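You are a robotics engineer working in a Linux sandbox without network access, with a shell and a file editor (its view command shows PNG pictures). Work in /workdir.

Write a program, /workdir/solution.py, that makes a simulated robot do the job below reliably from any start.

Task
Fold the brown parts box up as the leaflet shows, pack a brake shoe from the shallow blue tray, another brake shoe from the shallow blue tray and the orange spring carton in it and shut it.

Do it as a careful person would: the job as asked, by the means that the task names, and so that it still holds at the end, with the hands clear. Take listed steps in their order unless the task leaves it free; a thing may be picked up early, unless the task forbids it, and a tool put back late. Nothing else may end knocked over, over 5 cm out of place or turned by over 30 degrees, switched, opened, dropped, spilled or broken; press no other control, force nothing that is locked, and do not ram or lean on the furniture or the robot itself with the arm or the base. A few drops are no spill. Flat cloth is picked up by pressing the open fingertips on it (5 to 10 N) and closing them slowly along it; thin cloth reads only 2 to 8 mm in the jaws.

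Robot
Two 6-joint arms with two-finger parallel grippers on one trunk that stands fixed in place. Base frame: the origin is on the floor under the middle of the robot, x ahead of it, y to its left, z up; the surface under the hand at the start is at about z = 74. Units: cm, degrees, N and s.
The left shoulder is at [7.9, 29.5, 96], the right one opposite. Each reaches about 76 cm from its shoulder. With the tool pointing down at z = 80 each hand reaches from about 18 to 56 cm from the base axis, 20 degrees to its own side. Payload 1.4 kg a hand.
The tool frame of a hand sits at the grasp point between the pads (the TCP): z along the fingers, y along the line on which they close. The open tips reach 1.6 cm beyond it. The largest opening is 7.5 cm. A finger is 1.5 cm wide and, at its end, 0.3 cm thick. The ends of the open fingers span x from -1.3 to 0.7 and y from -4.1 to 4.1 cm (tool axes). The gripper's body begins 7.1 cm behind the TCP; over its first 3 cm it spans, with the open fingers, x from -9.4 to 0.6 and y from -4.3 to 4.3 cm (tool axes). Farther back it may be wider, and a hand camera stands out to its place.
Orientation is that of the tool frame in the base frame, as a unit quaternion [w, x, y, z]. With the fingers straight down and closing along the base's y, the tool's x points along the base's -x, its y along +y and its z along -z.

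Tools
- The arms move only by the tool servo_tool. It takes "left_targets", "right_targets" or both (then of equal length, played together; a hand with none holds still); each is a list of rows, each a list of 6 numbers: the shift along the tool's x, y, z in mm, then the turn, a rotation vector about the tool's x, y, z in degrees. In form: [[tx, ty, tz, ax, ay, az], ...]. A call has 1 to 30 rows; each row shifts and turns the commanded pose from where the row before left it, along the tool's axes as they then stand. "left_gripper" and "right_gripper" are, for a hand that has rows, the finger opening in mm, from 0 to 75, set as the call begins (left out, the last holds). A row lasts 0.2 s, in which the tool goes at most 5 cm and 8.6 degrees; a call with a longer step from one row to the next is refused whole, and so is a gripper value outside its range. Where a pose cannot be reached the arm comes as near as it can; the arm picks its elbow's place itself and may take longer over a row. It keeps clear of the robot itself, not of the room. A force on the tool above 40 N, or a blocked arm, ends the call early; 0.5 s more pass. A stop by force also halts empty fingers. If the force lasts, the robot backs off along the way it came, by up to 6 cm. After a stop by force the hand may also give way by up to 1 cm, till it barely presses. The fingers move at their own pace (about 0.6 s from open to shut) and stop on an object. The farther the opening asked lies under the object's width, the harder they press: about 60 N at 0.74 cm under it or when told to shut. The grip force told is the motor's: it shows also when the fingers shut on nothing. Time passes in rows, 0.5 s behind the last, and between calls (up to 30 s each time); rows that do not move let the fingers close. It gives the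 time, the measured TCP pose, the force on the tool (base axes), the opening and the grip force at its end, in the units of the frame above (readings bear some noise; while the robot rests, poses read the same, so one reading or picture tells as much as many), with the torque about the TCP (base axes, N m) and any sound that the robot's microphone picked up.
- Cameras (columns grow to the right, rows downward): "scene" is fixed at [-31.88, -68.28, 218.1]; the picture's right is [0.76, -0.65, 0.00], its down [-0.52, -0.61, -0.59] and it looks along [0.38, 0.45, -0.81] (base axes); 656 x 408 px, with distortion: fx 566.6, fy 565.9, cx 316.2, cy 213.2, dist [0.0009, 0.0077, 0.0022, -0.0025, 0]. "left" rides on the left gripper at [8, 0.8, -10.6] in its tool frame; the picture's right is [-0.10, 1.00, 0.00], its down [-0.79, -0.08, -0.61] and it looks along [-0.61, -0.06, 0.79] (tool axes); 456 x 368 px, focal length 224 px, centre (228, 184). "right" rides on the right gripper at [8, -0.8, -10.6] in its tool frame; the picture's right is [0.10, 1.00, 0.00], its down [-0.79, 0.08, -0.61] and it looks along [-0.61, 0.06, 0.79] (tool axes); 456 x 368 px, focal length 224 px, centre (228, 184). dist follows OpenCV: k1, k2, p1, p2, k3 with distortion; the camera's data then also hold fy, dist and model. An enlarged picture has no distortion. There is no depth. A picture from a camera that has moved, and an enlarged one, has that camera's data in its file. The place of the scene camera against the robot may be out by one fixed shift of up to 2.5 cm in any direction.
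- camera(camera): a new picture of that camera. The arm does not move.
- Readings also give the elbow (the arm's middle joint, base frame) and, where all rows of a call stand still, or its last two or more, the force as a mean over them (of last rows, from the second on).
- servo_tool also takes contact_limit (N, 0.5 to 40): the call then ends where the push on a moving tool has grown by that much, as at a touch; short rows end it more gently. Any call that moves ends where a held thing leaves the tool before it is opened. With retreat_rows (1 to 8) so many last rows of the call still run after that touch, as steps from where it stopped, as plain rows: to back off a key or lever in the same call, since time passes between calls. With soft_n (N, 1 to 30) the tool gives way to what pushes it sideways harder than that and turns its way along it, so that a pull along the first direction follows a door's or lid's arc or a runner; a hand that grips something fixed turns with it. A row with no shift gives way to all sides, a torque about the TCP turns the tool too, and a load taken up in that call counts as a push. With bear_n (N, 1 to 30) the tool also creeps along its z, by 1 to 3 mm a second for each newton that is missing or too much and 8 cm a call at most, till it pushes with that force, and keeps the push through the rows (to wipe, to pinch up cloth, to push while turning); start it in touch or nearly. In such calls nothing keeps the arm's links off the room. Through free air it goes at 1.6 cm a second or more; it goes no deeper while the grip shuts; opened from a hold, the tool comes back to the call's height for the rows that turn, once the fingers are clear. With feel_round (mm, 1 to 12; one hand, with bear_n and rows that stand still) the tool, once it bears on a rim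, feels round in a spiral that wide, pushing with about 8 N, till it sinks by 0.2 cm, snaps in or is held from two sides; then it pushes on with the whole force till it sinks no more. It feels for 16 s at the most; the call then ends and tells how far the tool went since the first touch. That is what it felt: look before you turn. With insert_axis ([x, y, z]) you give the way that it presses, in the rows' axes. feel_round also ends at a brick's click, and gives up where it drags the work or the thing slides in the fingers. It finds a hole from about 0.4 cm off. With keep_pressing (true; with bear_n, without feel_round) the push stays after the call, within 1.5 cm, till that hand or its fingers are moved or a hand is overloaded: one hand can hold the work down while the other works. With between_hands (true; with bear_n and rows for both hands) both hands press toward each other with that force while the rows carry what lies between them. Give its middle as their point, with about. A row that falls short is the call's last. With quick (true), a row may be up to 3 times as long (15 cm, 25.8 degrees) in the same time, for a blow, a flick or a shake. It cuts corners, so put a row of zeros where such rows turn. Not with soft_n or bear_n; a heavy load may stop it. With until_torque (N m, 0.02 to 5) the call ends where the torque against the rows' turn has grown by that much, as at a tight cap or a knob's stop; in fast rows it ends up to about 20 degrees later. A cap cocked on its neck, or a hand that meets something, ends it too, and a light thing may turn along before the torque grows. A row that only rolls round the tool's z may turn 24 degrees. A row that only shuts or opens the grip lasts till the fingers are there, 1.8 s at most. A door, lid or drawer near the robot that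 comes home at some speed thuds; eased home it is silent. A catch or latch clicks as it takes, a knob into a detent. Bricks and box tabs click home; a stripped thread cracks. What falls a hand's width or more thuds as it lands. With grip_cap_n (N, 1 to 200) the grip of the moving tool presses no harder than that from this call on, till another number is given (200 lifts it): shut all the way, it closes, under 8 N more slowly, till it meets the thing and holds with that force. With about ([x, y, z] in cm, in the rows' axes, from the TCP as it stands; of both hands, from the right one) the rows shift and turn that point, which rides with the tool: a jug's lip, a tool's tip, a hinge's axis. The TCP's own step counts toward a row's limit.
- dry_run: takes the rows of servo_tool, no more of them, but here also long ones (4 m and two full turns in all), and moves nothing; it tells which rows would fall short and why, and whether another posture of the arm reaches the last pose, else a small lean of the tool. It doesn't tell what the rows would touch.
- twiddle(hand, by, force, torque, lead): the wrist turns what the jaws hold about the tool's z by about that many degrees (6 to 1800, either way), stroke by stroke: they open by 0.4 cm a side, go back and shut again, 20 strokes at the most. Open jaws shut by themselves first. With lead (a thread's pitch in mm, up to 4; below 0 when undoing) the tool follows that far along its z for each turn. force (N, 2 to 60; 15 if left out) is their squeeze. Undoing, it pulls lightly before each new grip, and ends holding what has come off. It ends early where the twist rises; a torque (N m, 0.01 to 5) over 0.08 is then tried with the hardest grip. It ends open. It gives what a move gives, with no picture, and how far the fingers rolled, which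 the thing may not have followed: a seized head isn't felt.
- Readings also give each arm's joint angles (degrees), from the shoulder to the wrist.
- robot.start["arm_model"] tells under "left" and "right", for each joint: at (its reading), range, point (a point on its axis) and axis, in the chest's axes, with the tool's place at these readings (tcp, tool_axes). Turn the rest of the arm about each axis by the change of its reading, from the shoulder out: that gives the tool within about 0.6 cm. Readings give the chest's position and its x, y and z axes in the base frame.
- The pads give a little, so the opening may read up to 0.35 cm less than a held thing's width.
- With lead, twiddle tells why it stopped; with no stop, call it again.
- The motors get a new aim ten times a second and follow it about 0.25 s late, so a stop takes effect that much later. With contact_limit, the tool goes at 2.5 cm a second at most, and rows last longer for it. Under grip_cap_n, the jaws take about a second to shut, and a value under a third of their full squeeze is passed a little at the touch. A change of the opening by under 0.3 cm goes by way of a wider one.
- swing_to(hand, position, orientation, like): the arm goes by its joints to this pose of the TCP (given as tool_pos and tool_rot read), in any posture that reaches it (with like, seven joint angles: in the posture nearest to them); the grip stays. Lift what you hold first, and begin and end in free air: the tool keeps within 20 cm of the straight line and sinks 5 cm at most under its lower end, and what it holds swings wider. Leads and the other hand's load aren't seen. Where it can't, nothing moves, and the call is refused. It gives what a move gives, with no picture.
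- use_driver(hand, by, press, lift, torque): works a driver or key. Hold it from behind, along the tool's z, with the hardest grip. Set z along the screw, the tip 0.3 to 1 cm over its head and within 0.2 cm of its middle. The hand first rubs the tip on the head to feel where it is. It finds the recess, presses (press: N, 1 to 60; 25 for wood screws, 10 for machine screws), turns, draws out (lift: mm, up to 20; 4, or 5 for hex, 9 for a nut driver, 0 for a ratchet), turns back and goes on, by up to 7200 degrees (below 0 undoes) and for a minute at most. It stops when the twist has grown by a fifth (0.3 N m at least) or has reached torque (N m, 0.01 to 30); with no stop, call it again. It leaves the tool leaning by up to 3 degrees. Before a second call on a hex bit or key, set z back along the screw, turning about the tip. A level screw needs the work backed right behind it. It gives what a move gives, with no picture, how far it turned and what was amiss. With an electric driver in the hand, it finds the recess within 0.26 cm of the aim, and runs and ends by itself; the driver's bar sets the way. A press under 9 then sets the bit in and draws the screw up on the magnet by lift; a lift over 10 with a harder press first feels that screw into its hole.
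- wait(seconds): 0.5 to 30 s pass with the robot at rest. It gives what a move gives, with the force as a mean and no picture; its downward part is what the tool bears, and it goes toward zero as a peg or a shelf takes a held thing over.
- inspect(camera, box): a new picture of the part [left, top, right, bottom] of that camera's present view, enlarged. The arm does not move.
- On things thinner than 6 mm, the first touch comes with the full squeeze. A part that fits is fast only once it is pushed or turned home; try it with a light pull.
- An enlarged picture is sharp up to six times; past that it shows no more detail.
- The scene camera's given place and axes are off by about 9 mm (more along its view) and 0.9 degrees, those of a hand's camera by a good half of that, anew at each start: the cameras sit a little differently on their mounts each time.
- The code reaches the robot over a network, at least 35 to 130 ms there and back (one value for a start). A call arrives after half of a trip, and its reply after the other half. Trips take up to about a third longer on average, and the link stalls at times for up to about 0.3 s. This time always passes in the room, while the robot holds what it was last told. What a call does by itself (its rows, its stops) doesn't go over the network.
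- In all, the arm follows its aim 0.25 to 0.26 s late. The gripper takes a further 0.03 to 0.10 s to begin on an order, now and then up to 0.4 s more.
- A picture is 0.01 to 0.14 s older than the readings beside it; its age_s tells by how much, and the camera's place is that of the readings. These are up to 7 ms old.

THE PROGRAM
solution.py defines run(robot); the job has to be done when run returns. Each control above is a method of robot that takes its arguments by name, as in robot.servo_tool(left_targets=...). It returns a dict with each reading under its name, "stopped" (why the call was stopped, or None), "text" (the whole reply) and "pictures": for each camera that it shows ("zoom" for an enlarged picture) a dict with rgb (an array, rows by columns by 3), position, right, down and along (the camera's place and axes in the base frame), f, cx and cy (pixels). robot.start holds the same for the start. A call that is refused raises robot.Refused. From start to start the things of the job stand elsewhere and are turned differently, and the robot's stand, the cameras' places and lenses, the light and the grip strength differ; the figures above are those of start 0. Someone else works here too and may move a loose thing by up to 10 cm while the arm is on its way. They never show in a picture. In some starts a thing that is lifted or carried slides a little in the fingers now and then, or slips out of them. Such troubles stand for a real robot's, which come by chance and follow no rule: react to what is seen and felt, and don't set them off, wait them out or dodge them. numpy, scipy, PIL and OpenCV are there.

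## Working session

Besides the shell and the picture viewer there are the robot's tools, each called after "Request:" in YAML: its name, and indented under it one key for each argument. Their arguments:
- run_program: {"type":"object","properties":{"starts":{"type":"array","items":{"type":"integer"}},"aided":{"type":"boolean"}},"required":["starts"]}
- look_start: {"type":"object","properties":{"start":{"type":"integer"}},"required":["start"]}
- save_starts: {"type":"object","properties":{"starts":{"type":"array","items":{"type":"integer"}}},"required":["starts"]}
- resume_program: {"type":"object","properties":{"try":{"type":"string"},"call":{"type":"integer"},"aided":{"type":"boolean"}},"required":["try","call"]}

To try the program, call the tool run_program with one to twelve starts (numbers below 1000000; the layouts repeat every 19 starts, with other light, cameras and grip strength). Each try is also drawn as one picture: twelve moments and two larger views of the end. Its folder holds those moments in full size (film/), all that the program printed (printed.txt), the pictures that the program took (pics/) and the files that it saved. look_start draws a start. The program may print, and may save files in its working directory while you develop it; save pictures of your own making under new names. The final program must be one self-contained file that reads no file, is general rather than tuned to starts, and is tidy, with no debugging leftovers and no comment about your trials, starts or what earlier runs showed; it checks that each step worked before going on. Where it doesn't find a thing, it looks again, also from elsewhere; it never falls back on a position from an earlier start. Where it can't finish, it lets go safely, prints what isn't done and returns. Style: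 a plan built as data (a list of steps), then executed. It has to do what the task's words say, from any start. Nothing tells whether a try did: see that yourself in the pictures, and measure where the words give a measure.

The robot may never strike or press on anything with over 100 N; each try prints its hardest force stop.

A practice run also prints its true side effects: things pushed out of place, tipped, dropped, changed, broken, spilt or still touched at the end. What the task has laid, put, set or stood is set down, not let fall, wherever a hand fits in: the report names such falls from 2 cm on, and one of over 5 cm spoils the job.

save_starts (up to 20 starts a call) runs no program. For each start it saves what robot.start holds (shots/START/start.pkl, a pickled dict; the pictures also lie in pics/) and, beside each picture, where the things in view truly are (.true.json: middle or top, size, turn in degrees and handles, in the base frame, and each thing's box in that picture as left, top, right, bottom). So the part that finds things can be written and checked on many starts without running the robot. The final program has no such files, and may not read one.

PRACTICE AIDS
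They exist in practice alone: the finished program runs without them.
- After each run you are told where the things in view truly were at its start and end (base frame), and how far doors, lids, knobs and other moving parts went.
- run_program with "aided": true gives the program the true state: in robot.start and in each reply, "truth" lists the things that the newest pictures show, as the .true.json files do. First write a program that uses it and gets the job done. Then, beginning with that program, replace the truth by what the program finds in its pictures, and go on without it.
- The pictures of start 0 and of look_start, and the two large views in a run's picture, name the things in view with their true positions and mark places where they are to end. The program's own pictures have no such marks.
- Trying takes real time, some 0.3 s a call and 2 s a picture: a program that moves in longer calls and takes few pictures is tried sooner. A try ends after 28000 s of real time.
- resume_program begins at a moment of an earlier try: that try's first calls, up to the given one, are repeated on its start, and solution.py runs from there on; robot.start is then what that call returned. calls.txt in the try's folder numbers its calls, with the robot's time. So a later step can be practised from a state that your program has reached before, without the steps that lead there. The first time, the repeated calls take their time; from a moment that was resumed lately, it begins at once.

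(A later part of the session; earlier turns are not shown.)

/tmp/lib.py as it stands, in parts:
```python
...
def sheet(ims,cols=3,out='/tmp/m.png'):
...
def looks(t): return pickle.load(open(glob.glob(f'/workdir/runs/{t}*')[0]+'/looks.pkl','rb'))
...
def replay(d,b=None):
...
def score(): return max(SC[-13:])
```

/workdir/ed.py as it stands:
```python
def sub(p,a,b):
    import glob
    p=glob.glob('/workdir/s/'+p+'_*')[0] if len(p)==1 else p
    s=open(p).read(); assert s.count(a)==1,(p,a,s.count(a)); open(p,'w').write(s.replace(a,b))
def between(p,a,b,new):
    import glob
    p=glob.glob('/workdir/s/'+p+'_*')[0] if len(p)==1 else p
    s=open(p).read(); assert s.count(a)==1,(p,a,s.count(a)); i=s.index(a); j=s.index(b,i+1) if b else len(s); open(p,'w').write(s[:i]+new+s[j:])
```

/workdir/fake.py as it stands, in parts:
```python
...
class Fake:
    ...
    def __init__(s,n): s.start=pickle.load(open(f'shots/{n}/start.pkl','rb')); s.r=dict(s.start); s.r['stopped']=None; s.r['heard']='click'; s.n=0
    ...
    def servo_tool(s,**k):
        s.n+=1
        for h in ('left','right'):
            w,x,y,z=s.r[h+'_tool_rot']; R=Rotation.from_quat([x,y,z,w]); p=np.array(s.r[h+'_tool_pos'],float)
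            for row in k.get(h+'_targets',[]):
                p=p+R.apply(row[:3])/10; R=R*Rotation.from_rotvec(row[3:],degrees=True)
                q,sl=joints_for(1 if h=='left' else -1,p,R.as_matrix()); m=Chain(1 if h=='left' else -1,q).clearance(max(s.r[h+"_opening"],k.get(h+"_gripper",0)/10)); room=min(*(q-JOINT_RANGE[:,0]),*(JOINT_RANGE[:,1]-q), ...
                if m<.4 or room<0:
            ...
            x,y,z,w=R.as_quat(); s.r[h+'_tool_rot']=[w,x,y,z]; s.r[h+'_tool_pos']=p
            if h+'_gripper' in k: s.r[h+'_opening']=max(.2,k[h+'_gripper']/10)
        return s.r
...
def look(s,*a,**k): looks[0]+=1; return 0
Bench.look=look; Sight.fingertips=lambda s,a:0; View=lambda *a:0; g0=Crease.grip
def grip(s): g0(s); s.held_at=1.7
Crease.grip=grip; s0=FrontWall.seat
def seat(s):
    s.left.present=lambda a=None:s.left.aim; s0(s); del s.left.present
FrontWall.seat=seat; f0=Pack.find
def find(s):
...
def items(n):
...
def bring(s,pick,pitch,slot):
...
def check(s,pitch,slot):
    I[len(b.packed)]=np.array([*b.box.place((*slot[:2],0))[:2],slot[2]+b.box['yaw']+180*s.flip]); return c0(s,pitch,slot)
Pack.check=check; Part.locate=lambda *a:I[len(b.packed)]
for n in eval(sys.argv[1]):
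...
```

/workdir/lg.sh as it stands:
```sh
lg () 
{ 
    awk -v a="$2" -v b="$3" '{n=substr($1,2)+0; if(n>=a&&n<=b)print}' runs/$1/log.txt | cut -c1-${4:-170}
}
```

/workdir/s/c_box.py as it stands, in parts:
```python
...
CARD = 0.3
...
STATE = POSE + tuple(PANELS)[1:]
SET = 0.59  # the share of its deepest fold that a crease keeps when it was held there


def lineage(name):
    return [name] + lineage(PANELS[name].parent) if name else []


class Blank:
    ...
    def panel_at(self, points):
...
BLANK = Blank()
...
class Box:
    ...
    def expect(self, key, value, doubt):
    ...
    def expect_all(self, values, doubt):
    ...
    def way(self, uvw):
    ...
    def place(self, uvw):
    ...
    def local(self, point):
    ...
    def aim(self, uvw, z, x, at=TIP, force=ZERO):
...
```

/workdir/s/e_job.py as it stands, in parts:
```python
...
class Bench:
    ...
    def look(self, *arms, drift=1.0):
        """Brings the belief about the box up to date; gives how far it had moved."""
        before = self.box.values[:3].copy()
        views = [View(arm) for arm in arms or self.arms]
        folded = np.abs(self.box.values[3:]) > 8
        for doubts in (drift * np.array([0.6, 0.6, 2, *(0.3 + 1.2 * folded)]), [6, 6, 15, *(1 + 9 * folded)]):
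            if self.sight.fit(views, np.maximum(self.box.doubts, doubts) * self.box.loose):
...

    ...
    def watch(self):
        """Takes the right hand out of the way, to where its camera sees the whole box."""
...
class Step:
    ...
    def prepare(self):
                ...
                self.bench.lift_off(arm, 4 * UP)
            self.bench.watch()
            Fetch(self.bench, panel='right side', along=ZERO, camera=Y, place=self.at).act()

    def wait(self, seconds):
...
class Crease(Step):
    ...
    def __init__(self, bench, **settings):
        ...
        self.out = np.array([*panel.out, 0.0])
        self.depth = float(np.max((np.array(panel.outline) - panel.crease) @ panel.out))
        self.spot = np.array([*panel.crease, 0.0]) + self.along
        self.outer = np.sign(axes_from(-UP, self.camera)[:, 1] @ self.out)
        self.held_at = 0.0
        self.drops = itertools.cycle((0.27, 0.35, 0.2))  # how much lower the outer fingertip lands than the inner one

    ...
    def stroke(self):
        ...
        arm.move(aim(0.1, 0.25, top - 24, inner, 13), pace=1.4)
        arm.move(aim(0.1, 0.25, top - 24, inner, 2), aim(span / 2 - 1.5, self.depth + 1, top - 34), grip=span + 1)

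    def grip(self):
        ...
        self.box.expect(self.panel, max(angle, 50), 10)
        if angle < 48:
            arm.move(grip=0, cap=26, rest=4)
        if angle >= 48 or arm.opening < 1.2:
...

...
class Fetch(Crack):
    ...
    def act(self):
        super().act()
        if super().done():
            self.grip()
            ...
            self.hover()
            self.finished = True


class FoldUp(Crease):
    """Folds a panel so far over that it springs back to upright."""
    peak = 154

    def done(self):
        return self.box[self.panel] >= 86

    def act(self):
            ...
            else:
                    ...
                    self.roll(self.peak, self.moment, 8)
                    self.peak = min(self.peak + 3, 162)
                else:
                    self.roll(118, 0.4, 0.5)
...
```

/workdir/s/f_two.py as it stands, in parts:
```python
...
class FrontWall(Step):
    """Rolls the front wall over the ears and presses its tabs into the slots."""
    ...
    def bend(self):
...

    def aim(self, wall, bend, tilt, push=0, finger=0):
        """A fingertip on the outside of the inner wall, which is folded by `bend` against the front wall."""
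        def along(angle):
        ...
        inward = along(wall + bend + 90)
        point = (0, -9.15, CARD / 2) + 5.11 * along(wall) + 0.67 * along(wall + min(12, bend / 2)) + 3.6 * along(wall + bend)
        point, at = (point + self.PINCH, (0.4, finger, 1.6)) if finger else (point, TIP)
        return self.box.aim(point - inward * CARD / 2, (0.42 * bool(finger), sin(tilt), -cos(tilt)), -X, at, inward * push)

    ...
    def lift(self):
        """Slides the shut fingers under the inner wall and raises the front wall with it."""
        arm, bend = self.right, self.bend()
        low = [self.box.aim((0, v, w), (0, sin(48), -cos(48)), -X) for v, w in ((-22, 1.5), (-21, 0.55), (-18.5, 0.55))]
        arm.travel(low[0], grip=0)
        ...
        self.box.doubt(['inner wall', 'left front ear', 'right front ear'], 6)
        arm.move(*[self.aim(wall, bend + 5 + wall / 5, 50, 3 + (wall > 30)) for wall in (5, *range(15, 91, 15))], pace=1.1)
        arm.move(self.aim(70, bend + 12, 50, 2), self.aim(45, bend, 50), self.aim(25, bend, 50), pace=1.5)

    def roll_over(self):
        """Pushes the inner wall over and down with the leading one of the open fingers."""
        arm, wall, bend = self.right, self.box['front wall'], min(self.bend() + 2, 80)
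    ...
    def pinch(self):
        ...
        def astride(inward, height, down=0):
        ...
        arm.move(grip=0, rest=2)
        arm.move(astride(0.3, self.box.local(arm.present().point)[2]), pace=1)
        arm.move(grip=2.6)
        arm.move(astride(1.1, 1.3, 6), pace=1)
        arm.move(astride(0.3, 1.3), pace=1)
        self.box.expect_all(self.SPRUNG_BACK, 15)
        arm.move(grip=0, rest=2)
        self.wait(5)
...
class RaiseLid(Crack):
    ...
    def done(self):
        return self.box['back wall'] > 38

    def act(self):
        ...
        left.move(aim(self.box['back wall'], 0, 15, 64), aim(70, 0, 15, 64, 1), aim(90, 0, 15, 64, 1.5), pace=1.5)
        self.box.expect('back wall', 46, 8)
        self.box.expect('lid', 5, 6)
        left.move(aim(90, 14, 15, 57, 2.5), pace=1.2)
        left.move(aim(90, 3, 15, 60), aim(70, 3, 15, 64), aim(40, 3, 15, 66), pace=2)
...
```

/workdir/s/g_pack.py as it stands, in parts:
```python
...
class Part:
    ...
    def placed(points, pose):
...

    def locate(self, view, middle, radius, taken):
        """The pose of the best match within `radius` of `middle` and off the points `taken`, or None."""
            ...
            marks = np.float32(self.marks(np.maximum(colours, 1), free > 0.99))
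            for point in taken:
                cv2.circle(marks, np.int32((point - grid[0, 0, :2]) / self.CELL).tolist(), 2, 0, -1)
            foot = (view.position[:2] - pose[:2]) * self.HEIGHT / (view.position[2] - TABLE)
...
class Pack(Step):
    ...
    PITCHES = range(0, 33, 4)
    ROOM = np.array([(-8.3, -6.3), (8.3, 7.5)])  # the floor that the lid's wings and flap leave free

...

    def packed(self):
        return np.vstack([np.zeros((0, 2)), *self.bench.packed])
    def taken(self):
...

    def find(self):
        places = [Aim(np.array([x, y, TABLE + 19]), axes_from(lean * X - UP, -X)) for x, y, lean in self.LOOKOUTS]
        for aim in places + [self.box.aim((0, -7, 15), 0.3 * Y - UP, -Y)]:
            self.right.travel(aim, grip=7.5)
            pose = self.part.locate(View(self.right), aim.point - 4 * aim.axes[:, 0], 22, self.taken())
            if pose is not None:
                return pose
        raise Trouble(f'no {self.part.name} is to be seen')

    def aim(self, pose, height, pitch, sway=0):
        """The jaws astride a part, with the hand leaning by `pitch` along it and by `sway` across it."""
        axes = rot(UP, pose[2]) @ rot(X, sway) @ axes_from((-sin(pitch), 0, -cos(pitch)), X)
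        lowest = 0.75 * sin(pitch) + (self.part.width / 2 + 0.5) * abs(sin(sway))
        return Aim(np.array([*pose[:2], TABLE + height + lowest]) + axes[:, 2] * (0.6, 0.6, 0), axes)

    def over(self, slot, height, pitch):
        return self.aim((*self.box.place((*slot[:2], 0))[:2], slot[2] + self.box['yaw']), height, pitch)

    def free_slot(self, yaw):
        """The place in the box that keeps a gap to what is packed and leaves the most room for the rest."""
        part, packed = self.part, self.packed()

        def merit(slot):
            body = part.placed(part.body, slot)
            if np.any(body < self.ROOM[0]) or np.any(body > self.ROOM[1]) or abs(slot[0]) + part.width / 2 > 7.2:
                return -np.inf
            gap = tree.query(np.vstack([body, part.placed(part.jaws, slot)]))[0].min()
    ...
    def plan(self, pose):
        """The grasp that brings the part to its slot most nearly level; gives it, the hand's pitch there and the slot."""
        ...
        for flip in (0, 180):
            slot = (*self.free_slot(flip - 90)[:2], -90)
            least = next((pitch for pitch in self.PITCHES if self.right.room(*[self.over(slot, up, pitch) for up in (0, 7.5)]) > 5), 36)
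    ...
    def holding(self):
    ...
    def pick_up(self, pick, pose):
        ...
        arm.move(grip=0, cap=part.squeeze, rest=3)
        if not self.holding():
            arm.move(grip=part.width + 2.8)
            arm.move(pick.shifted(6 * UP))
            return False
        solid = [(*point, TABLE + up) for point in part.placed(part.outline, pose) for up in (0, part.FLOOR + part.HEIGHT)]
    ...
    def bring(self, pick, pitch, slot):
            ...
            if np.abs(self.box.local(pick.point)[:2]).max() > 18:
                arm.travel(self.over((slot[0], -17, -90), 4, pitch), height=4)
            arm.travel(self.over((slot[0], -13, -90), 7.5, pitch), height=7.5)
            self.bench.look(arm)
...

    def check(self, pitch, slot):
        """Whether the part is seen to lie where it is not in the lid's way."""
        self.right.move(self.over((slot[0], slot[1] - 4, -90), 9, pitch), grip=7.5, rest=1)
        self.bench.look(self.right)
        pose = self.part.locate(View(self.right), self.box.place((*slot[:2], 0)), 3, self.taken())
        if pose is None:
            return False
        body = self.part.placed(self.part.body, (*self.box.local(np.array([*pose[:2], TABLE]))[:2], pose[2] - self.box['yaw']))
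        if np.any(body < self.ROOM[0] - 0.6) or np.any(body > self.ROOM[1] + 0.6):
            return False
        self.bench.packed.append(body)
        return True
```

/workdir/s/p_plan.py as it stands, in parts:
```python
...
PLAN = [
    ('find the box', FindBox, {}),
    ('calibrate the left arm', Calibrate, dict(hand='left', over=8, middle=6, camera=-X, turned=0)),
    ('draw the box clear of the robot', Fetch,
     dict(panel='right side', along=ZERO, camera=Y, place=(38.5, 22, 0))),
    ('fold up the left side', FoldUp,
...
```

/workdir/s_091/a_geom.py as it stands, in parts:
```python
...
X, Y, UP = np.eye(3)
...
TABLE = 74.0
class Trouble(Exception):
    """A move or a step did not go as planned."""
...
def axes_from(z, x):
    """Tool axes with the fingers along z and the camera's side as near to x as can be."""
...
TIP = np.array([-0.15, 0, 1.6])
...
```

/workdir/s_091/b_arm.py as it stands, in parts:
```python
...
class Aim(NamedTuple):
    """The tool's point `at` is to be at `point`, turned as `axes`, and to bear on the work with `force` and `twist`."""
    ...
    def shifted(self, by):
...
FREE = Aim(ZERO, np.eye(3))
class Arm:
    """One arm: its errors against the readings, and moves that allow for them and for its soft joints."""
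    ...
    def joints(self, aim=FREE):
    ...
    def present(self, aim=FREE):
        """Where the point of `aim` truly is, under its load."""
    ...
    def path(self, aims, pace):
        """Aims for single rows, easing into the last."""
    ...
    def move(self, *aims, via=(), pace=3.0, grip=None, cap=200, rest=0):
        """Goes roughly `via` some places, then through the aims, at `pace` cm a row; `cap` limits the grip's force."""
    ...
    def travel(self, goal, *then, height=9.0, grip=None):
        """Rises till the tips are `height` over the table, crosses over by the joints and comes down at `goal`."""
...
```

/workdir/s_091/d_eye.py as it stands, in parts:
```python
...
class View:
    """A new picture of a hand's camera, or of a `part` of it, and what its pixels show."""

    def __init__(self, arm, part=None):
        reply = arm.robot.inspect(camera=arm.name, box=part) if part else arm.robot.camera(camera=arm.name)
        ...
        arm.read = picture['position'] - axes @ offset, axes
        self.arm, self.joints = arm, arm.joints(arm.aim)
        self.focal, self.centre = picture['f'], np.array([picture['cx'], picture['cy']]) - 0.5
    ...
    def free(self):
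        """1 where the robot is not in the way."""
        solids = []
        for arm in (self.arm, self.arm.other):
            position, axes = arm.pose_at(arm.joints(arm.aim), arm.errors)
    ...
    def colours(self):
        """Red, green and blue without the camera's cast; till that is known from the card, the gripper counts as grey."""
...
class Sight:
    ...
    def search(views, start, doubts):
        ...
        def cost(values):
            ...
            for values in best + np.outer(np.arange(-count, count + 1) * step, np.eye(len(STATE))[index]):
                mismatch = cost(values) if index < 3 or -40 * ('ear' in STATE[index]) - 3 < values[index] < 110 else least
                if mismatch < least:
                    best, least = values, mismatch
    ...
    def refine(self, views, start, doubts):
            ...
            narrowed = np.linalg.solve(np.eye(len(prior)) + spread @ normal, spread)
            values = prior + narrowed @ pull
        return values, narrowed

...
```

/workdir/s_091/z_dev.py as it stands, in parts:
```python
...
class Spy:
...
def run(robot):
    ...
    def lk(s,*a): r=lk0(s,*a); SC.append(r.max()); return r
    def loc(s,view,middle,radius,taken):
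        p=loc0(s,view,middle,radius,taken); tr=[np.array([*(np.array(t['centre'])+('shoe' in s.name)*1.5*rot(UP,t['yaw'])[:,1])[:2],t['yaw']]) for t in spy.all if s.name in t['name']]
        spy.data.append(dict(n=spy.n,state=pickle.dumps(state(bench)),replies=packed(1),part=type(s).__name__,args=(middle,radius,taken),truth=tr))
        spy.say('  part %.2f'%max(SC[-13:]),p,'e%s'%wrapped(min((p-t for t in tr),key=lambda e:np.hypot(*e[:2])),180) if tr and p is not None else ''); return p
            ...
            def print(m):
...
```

```bash
cd /workdir && cat > /tmp/e2.py <<'EOF'
from ed import *
# limits of the folds
sub('c',"SET = 0.59","""FOLD_RANGE = np.array([(-50 if 'ear' in name else -1, {'wall top': 96, 'inner wall': 126, 'lid': 97}.get(name, 91))
                       for name in STATE[3:]])
SET = 0.59""")
sub('d',"""                mismatch = cost(values) if index < 3 or -40 * ('ear' in STATE[index]) - 3 < values[index] < 110 else least
""","""                mismatch = cost(values) if possible(values)[index] == values[index] else least
""")
sub('d',"            values = prior + narrowed @ pull\n","            values = possible(prior + narrowed @ pull)\n")
sub('c',"def lineage(name):",'''def possible(values):
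    """The values, with every fold within its range."""
    return np.concatenate([values[:3], np.clip(values[3:len(STATE)], *FOLD_RANGE.T), values[len(STATE):]])


def lineage(name):''')
# depth at the spot
sub('e',"""        self.depth = float(np.max((np.array(panel.outline) - panel.crease) @ panel.out))
        self.spot = np.array([*panel.crease, 0.0]) + self.along
""","""        self.spot = np.array([*panel.crease, 0.0]) + self.along
        self.depth = next(depth for depth in np.arange(1, 6, 0.02) if BLANK.panel_at(self.spot + depth * self.out) == 255)
""")
sub('e',"""        arm.move(aim(0.1, 0.25, top - 24, inner, 2), aim(span / 2 - 1.5, self.depth + 1, top - 34), grip=span + 1)
""","""        arm.move(aim(0.1, 0.45, top - 24, inner), grip=arm.opening + 0.35)
        arm.move(aim(span / 2 - 1.5, self.depth + 1, top - 34), grip=span + 1)
""")
sub('e',"        if angle < 48:\n            arm.move(grip=0, cap=26, rest=4)","        if angle < 56:\n            arm.move(grip=0, cap=26, rest=4)")
sub('e',"""    peak = 154

    def done(self):
        return self.box[self.panel] >= 86
""","""    peak, least = 154, 86

    def done(self):
        return self.box[self.panel] >= self.least
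""")
sub('e',"                    self.peak = min(self.peak + 3, 162)\n","                    self.least = max(self.least - 4, 78)\n")
# front wall
sub('f',"def aim(self, wall, bend, tilt, push=0, finger=0):","def aim(self, wall, bend, tilt, push=0, finger=0):")
sub('f',"""+ 0.67 * along(wall + min(12, bend / 2)) + 3.6 * along(wall + bend)
        point, at = (point + self.PINCH, (0.4, finger, 1.6)) if finger else (point, TIP)
""","""+ 0.67 * along(wall + min(12, bend / 2)) + 2.9 * along(wall + bend)
        point, at = (point + 0.7 * along(wall + bend) + self.PINCH, (0.4, finger, 1.6)) if finger else (point, TIP)
""")
sub('f',"""for wall in (5, *range(15, 91, 15))], pace=1.1)
""","""for wall in (5, *range(15, 91, 15))], pace=1.1)
        if arm.present(arm.aim).point[2] < arm.aim.point[2] - 0.8:
            self.box.expect('front wall', 10, 20)
            raise Trouble('the front wall slid off the fingers')
""")
sub('f',"arm, bend = self.right, self.bend()\n","arm, bend = self.right, self.bend() + 2\n")
sub('f',"""        arm.move(astride(0.3, self.box.local(arm.present().point)[2]), pace=1)
        arm.move(grip=2.6)
""","""        height = self.box.local(arm.present().point)[2]
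        self.box.expect_all(self.SPRUNG_BACK, 15)
        if arm.opening < 0.5:
            raise Trouble('the front wall is not between the fingers')
        arm.move(astride(arm.opening / 2 - 0.15, height), pace=1)
        arm.move(astride(0.7, height), grip=2.6, rest=1)
""")
sub('f',"""        arm.move(astride(0.3, 1.3), pace=1)
        self.box.expect_all(self.SPRUNG_BACK, 15)
""","""        arm.move(astride(0.35, 1.3), pace=1)
""")
# lid
sub('f',"return self.box['back wall'] > 38","return self.finished and self.box['back wall'] > 25")
sub('f',"""        super().act()
        if self.box[self.panel] < 45:""","""        super().act()
        if self.box[self.panel] < 43:""")
sub('f',"""        self.box.expect('back wall', 46, 8)
        self.box.expect('lid', 5, 6)
""","""        self.box.expect_all({'back wall': 38, 'lid': 3}, 6)
""")
sub('f',"""        self.bench.watch()
        self.bench.look(self.right)
""","""        self.finished = True
        self.bench.watch()
        self.bench.look()
""")
# contents
sub('d',"def __init__(self, arm, part=None):","def __init__(self, arm, part=None, clutter=()):")
sub('d',"self.arm, self.joints = arm, arm.joints(arm.aim)","self.arm, self.joints, self.clutter = arm, arm.joints(arm.aim), clutter")
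sub('d','''        """1 where the robot is not in the way."""
        solids = []
''','''        """1 where neither the robot nor the solids of `clutter` are in the way."""
        solids = list(self.clutter)
''')
sub('e',"        views = [View(arm) for arm in arms or self.arms]\n","""        parts = [np.array([self.box.place((u, v, w)) for u, v in body for w in (CARD, 2.4)]) for body in self.packed]
        views = [View(arm, clutter=parts) for arm in arms or self.arms]
""")
between('g',"    ROOM = np.array(","    def packed(self):",'''    ROOM = np.array([(-8.3, -5.8), (8.3, 7.5)])  # the floor that is used
    LIMITS = np.array([(-8.9, -7.7), (8.9, 9.2)])  # the floor that the lid's wings and flap leave free
    astray = None  # where the part was last felt or seen, if it did not get to its slot

    def act(self):
        pose = None
        for _ in range(8):
            guess = self.find() if pose is None else pose
            self.right.travel(self.plan(guess)[0].shifted(6 * UP), grip=7.5)
            pose = self.part.locate(View(self.right), guess, 3, self.taken())
            if pose is None or np.linalg.norm((pose - guess)[:2]) > 1.5:
                continue
            pick, pitch, slot = self.plan(pose)
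            if self.pick_up(pick, pose) and self.bring(pick, pitch, slot) and self.check(pitch, slot):
                self.finished = True
                return
            pose = None

''')
EOF
python3 - <<'EOF'
import sys; sys.path.insert(0,'/workdir'); exec(open('/tmp/e2.py').read())
EOF
cat lib.py; . ./lg.sh; lg 093_start75 460 546 100 | grep part
```

```text
import glob,pickle,time,sys,json
for f in sorted(glob.glob('/workdir/s/[a-y]_*.py')): exec(compile(open(f).read(),f,'exec'))
np.set_printoptions(suppress=True,precision=2,linewidth=200)
def overlay(view,values,sc=2):
    im=cv2.resize(np.clip(view.rgb*(.6+.4*view.free[...,None]),0,255).astype(np.uint8),None,fx=sc,fy=sc,interpolation=cv2.INTER_CUBIC)
    sh=Shape(values); o,c,P,W=view.rims(sh); S=view.project(P)
    w,p,ways,off=view.edges(sh,4); good=set(w[abs(off)<2])
    for i in set(o)|set(c): cv2.circle(im,tuple(int(v) for v in ((S[i]+.5)*sc-.5).round()),1,((0,255,0) if i in o else (0,255,255)) if i in good else (255,0,0) if i in o else (255,0,255),-1)
    return im
def sheet(ims,cols=3,out='/tmp/m.png'):
    ims=list(ims)
    while len(ims)%cols and len(ims)>cols: ims.append(ims[0]*0)
    cv2.imwrite(out,np.vstack([np.hstack(ims[i:i+cols]) for i in range(0,len(ims),cols)])[...,::-1])
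_d=open('/workdir/s/z_dev.py').read(); exec(_d[_d.index('SHORT='):_d.index('class Spy')]); exec(_d[_d.index('def state('):_d.index('def after(')])
def looks(t): return pickle.load(open(glob.glob(f'/workdir/runs/{t}*')[0]+'/looks.pkl','rb'))
class Replay:
    start=pickle.load(open('/workdir/shots/0/start.pkl','rb'))
    def camera(s,**k): return s.r
    inspect=camera
def replay(d,b=None):
    s=pickle.loads(d['state'])
    if b is None: b=Bench(Replay()); restore(b,s)
    else:
        for a,x in zip(b.arms,s['arms']): a.read,a.opening,a.aim=x['read'],x['opening'],Aim(*x['aim'])
    V=[]
    for r in d['replies']:
        (c,p),=r['pictures'].items(); b.robot.r=dict(r,pictures={c:dict(p,rgb=cv2.imdecode(p['rgb'],1))}); V.append(View(getattr(b,c)))
    return b,V
_l=Part.likeness; SC=[]
def _lk(s,*a): r=_l(s,*a); SC.append(r.max()); return r
Part.likeness=_lk
def score(): return max(SC[-13:])
[466]   part 0.62 [ 29.7 -33.   40. ] e[-14.2 -25.  -55. ]
[468]   part 0.27 None 
[470]   part 0.59 None 
[472]   part 0.78 [ 44.6  -9.  102. ] e[ 0.7 -1.   7. ]
[474]   part 0.68 [44.8 -8.6 94. ] e[ 0.9 -0.6 -1. ]
[492]   part 0.76 [ 30.4  12.2 258. ] e[ 1.  -0.5 -2. ]
[494]   part 0.62 [ 29.5 -33.   42. ] e[-23.9 -25.5 -46. ]
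[496]   part 0.26 None 
[498]   part 0.59 None 
[500]   part 0.57 None 
[502]   part 0.73 [54. -8. 88.] e[ 0.6 -0.5  0. ]
[504]   part 0.79 [54.2 -8.2 88. ] e[ 0.8 -0.7  0. ]
[521]   part 0.59 None 
[523]   part 0.55 None 
[525]   part 0.48 None 
[527]   part 0.44 None 
[529]   part 0.80 [ 30.1  12.2 256. ] e[ 0.7 -0.5 -4. ]
[531]   part 0.74 [ 30.3  12.2 258. ] e[ 0.9 -0.5 -2. ]
```

```bash
cd /workdir && python3 - <<'EOF'
exec(open('lib.py').read())
ims=[]
for t,ns in (('093_start75',(466,521,500)),('093_start57',(598,618)),('093_start66',(773,))):
    L=looks(t)
    for n in ns:
        d=[d for d in L if d['n']==n][0]; (c,p),=d['replies'][-1]['pictures'].items(); ims.append(cv2.resize(cv2.imdecode(p['rgb'],1),None,fx=.87,fy=.87,interpolation=cv2.INTER_AREA))
sheet(ims,3)
EOF
```

```text
(no output)
```

View /tmp/m.png

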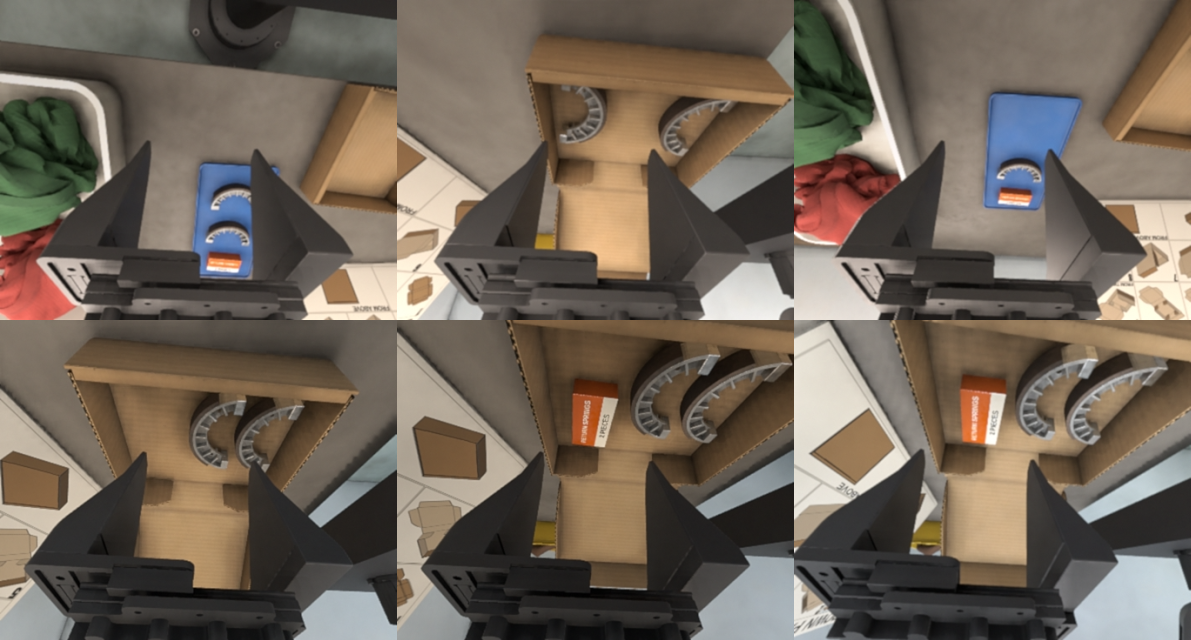

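```bash
cd /workdir && cat > /tmp/e3.py <<'EOF'
from ed import *
between('g',"    def act(self):","    def packed(self):",'''    def act(self):
        for _ in range(5):
            pose = self.find()
            pick, pitch, slot = self.plan(pose)
            self.astray = pick.point
            if self.pick_up(pick, pose) and self.bring(pick, pitch, slot) and self.check(pitch, slot):
                return

''')
between('g',"    def find(self):","    def aim(self, pose",'''    def find(self):
        """Looks from one place after another: where the part has strayed to, if it has, and then by the tray."""
        lookouts = [Aim(np.array([x, y, TABLE + 19]), axes_from(lean * X - UP, -X)) for x, y, lean in self.LOOKOUTS]
        searches = [(aim, aim.point - 4 * aim.axes[:, 0], 22, True) for aim in 2 * lookouts]
        if self.astray is not None:
            lookouts = sorted(lookouts + [self.over((0, -2), 11, 24)], key=lambda aim: np.linalg.norm((aim.point - self.astray)[:2]))
            searches = [(aim, self.astray, 12, False) for aim in lookouts[:3]] + searches
        for aim, middle, radius, by_tray in searches:
            self.right.travel(aim, grip=7.5)
            pose = self.approach(self.part.locate(View(self.right), middle, radius, self.taken(), by_tray))
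            if pose is not None:
                return pose
        raise Trouble(f'no {self.part.name} is to be seen')

    def approach(self, pose):
        """Goes over a part and looks again, till it has stayed where it was; gives its pose, or None."""
        for _ in range(5):
            if pose is None:
                break
            self.right.travel(self.plan(pose)[0].shifted(6 * UP), grip=7.5)
            before, pose = pose, self.part.locate(View(self.right), pose, 3, self.taken())
            if pose is not None and np.linalg.norm((pose - before)[:2]) < 1.5:
                return pose
        return None

''')
between('g',"    def over(self, slot","    def free_slot",'''    def over(self, spot, height, pitch):
        return self.aim((*self.box.place((*spot[:2], 0))[:2], self.box['yaw'] - 90), height, pitch)

''')
sub('g',"slot = (*self.free_slot(flip - 90)[:2], -90)","slot = self.free_slot(flip - 90)")
sub('g',"(slot[0], -17, -90)","(slot[0], -17)")
sub('g',"(slot[0], -13, -90)","(slot[0], -13)")
sub('g',"""            if not self.holding():
                return False
            if arm.load:
""","""            self.astray = arm.present().point
            if not self.holding():
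                return False
            if arm.load:
                self.astray = pick.point
""")
between('g',"    def check(self, pitch, slot):",None,'''    def check(self, pitch, slot):
        """Takes the part as packed, unless it is seen to lie in the lid's way."""
        part, packed, others = self.part, self.bench.packed, self.taken()
        packed.append(part.placed(part.body, slot))
        self.finished = True
        self.right.move(self.over((slot[0], slot[1] - 1), 9, pitch), grip=7.5, rest=1)
        self.bench.look(self.right)
        pose = part.locate(View(self.right), self.box.place((*slot[:2], 0)), 3, others)
        if pose is not None:
            self.astray = np.array([*pose[:2], TABLE])
            packed[-1] = part.placed(part.body, (*self.box.local(self.astray)[:2], pose[2] - self.box['yaw']))
            if np.any(packed[-1] < self.LIMITS[0]) or np.any(packed[-1] > self.LIMITS[1]):
                packed.pop()
                self.finished = False
        return self.finished
''')
sub('g',"def locate(self, view, middle, radius, taken):","def locate(self, view, middle, radius, taken, by_tray=False):")
sub('g',"""            for point in taken:
""","""            if by_tray:
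                blue = cv2.erode(np.float32(colours[2] > 1.6 * colours[0]) * free, np.ones((5, 5)))
                marks *= cv2.dilate(blue, np.ones((121, 121)))
            for point in taken:
""")
sub('z',"def loc(s,view,middle,radius,taken):\n        p=loc0(s,view,middle,radius,taken);","def loc(s,view,*args):\n        p=loc0(s,view,*args);")
sub('z',"args=(middle,radius,taken)","args=args")
sub('fake.py',"+180*s.flip","")
sub('fake.py',"View=lambda *a:0","View=lambda *a,**k:0")
EOF
python3 - <<'EOF'
import sys; sys.path.insert(0,'/workdir'); exec(open('/tmp/e3.py').read())
EOF
(python3 fake.py "[0,4]" v & python3 fake.py "[11,18]" v; wait) 2>&1 | cut -c1-420; python3 - <<'EOF'
exec(open('/workdir/lib.py').read())
for t in sorted(glob.glob('/workdir/runs/0[89][0139]_*')):
    try: L=[d for d in looks(t.split('/')[-1]) if 'part' in d and d['args'][1]==22]
    except Exception: continue
    if not L: continue
    d=L[0]; b,(v,)=replay(d)
    if not hasattr(b.right,'balance'): b.right.balance=None
    r=(v.colours[2]/v.colours[0])[v.free>0]
    p=globals()[d['part']]().locate(v,*d['args'][:3],True); print(t[-11:],np.percentile(r[r>1.45],(20,50,80)),'%.2f'%score(),p is not None)
EOF
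```

```text
11 186 10 91 91 8 ('roll the front wall over and lock its tabs', 'the front wall slid off the fingers', ['act:95']) 
18 188 10 91 91 9 ('roll the front wall over and lock its tabs', 'the front wall slid off the fingers', ['act:95']) 
0 195 10 91 91 8 ('roll the front wall over and lock its tabs', 'the front wall slid off the fingers', ['act:95']) 
4 195 10 91 91 8 ('roll the front wall over and lock its tabs', 'the front wall slid off the fingers', ['act:95']) 
091_start42 [1.72 1.86 1.98] 0.90 True
091_start49 [1.92 2.08 2.19] 0.74 True
093_start57 [1.67 1.77 1.9 ] 0.91 True
093_start61 [1.63 1.75 1.9 ] 0.81 True
093_start66 [1.57 1.64 1.73] 0.86 True
093_start75 [1.88 1.99 2.12] 0.45 False
```

```bash
cd /workdir && python3 - <<'EOF'
from ed import *
sub('g',"1.6 * colours[0]","1.35 * colours[0]")
sub('fake.py',"""; s0=FrontWall.seat
def seat(s):
    s.left.present=lambda a=None:s.left.aim; s0(s); del s.left.present
FrontWall.seat=seat;""","""; pr0=Arm.present
Arm.present=lambda s,a=FREE:a if a.force.any() else pr0(s,a);""")
sub('fake.py',"max(.2,k[h+'_gripper']/10)","max(.2 if h=='left' else .8,k[h+'_gripper']/10)")
EOF
(python3 fake.py "[0,4]" v & python3 fake.py "[11,18]" v; wait) 2>&1 | cut -c1-420; ./b.py
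```

```text
0 869 10 91 91 8 92 92 [ 34. -13.] p8 x[-0. -9.] u-4.2 v-0.5 y-25; [30. 14.] p8 x[-0. -9.] u-4.2 v-0.5 y0; [30. 14.] p8 x[-0. -9.] u-4.2 v-0.5 y0; [30. 14.] p8 x[-0. -9.] u-4.2 v-0.5 y0; [30. 14.] p8 x[-0. -9.] u-4.2 v-0.5 y0; NOT DONE pack a brake shoe [30. 14.] p8 x[-0. -9.] u-4.2 v-0.5 y0; [30. 14.] p8 x[-0. -9.] u-4.2 v-0.5 y0; [30. 14.] p8 x[-0. -9.] u-4.2 v-0.5 y0; [30. 14.] p8 x[-0. -9.] u-4.2 v-0.5 y0; [30. 1
4 870 10 91 91 8 92 92 [ 35. -24.] p8 x[1. 9.] u-4.2 v-0.5 y-33; [30. 14.] p8 x[-0. -9.] u-4.2 v-0.5 y0; [30. 14.] p8 x[-0. -9.] u-4.2 v-0.5 y0; [30. 14.] p8 x[-0. -9.] u-4.2 v-0.5 y0; [30. 14.] p8 x[-0. -9.] u-4.2 v-0.5 y0; NOT DONE pack a brake shoe [30. 14.] p8 x[-0. -9.] u-4.2 v-0.5 y0; [30. 14.] p8 x[-0. -9.] u-4.2 v-0.5 y0; [30. 14.] p8 x[-0. -9.] u-4.2 v-0.5 y0; [30. 14.] p8 x[-0. -9.] u-4.2 v-0.5 y0; [30. 14.
11 860 10 91 91 8 92 92 [ 48. -12.] p12 x[-2. -8.] u-4.2 v-0.5 y-25; [33. 14.] p12 x[-0. -9.] u-4.2 v-0.5 y0; [33. 14.] p12 x[-0. -9.] u-4.2 v-0.5 y0; [33. 14.] p12 x[-0. -9.] u-4.2 v-0.5 y0; [33. 14.] p12 x[-0. -9.] u-4.2 v-0.5 y0; NOT DONE pack a brake shoe [33. 14.] p12 x[-0. -9.] u-4.2 v-0.5 y0; [33. 14.] p12 x[-0. -9.] u-4.2 v-0.5 y0; [33. 14.] p12 x[-0. -9.] u-4.2 v-0.5 y0; [33. 14.] p12 x[-0. -9.] u-4.2 v-0.5 
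18 862 10 91 91 9 92 92 [53. -7.] p16 x[-0. -9.] u4.2 v-1.0 y-21; [38. 13.] p16 x[-0. -9.] u4.2 v-1.0 y-0; [38. 13.] p16 x[-0. -9.] u4.2 v-1.0 y-0; [38. 13.] p16 x[-0. -9.] u4.2 v-1.0 y-0; [38. 13.] p16 x[-0. -9.] u4.2 v-1.0 y-0; NOT DONE pack a brake shoe [38. 13.] p16 x[-0. -9.] u4.2 v-1.0 y-0; [38. 13.] p16 x[-0. -9.] u4.2 v-1.0 y-0; [38. 13.] p16 x[-0. -9.] u4.2 v-1.0 y-0; [38. 13.] p16 x[-0. -9.] u4.2 v-1.0 y-0;
```

```bash
cd /workdir && python3 - <<'EOF'
from ed import *
sub('fake.py',"Part.locate=lambda *a:I[len(b.packed)]","Part.locate=lambda *a:I[[p[0] for p in PLAN].index(rb.what)-16]")
EOF
(python3 fake.py "[0,4]" v & python3 fake.py "[11,18]" v; wait) 2>&1 | cut -c1-300; ./b.py
```

```text
0 459 10 91 91 8 92 92 [ 34. -13.] p8 x[-0. -9.] u-4.2 v-0.5 y-25; [ 44. -13.] p12 x[ 1. -9.] u0.6 v-0.5 y-26; [ 23. -13.] p28 x[-1. -8.] u5.0 v3.0 y-29;SWAY8 
4 462 10 91 91 8 92 92 [ 35. -24.] p8 x[1. 9.] u-4.2 v-0.5 y-33; [ 26. -23.] p12 x[0. 9.] u0.6 v-0.5 y-31; [ 46. -25.] p28 x[1. 8.] u5.0 v3.0 y-23; 
11 450 10 91 91 8 92 92 [ 48. -12.] p12 x[-2. -8.] u-4.2 v-0.5 y-25; [ 58. -13.] p24 x[-1. -8.] u0.6 v-0.5 y-30; [38. -9.] p32 x[-2. -7.] u5.0 v3.0 y-26; 
18 453 10 91 91 9 92 92 [53. -7.] p16 x[-0. -9.] u4.2 v-1.0 y-21; [44. -8.] p8 x[-1.  9.] u-4.2 v-0.5 y-17; [65. -7.] p28 x[ 1. -8.] u0.0 v3.5 y-24;SWAY-19 
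```

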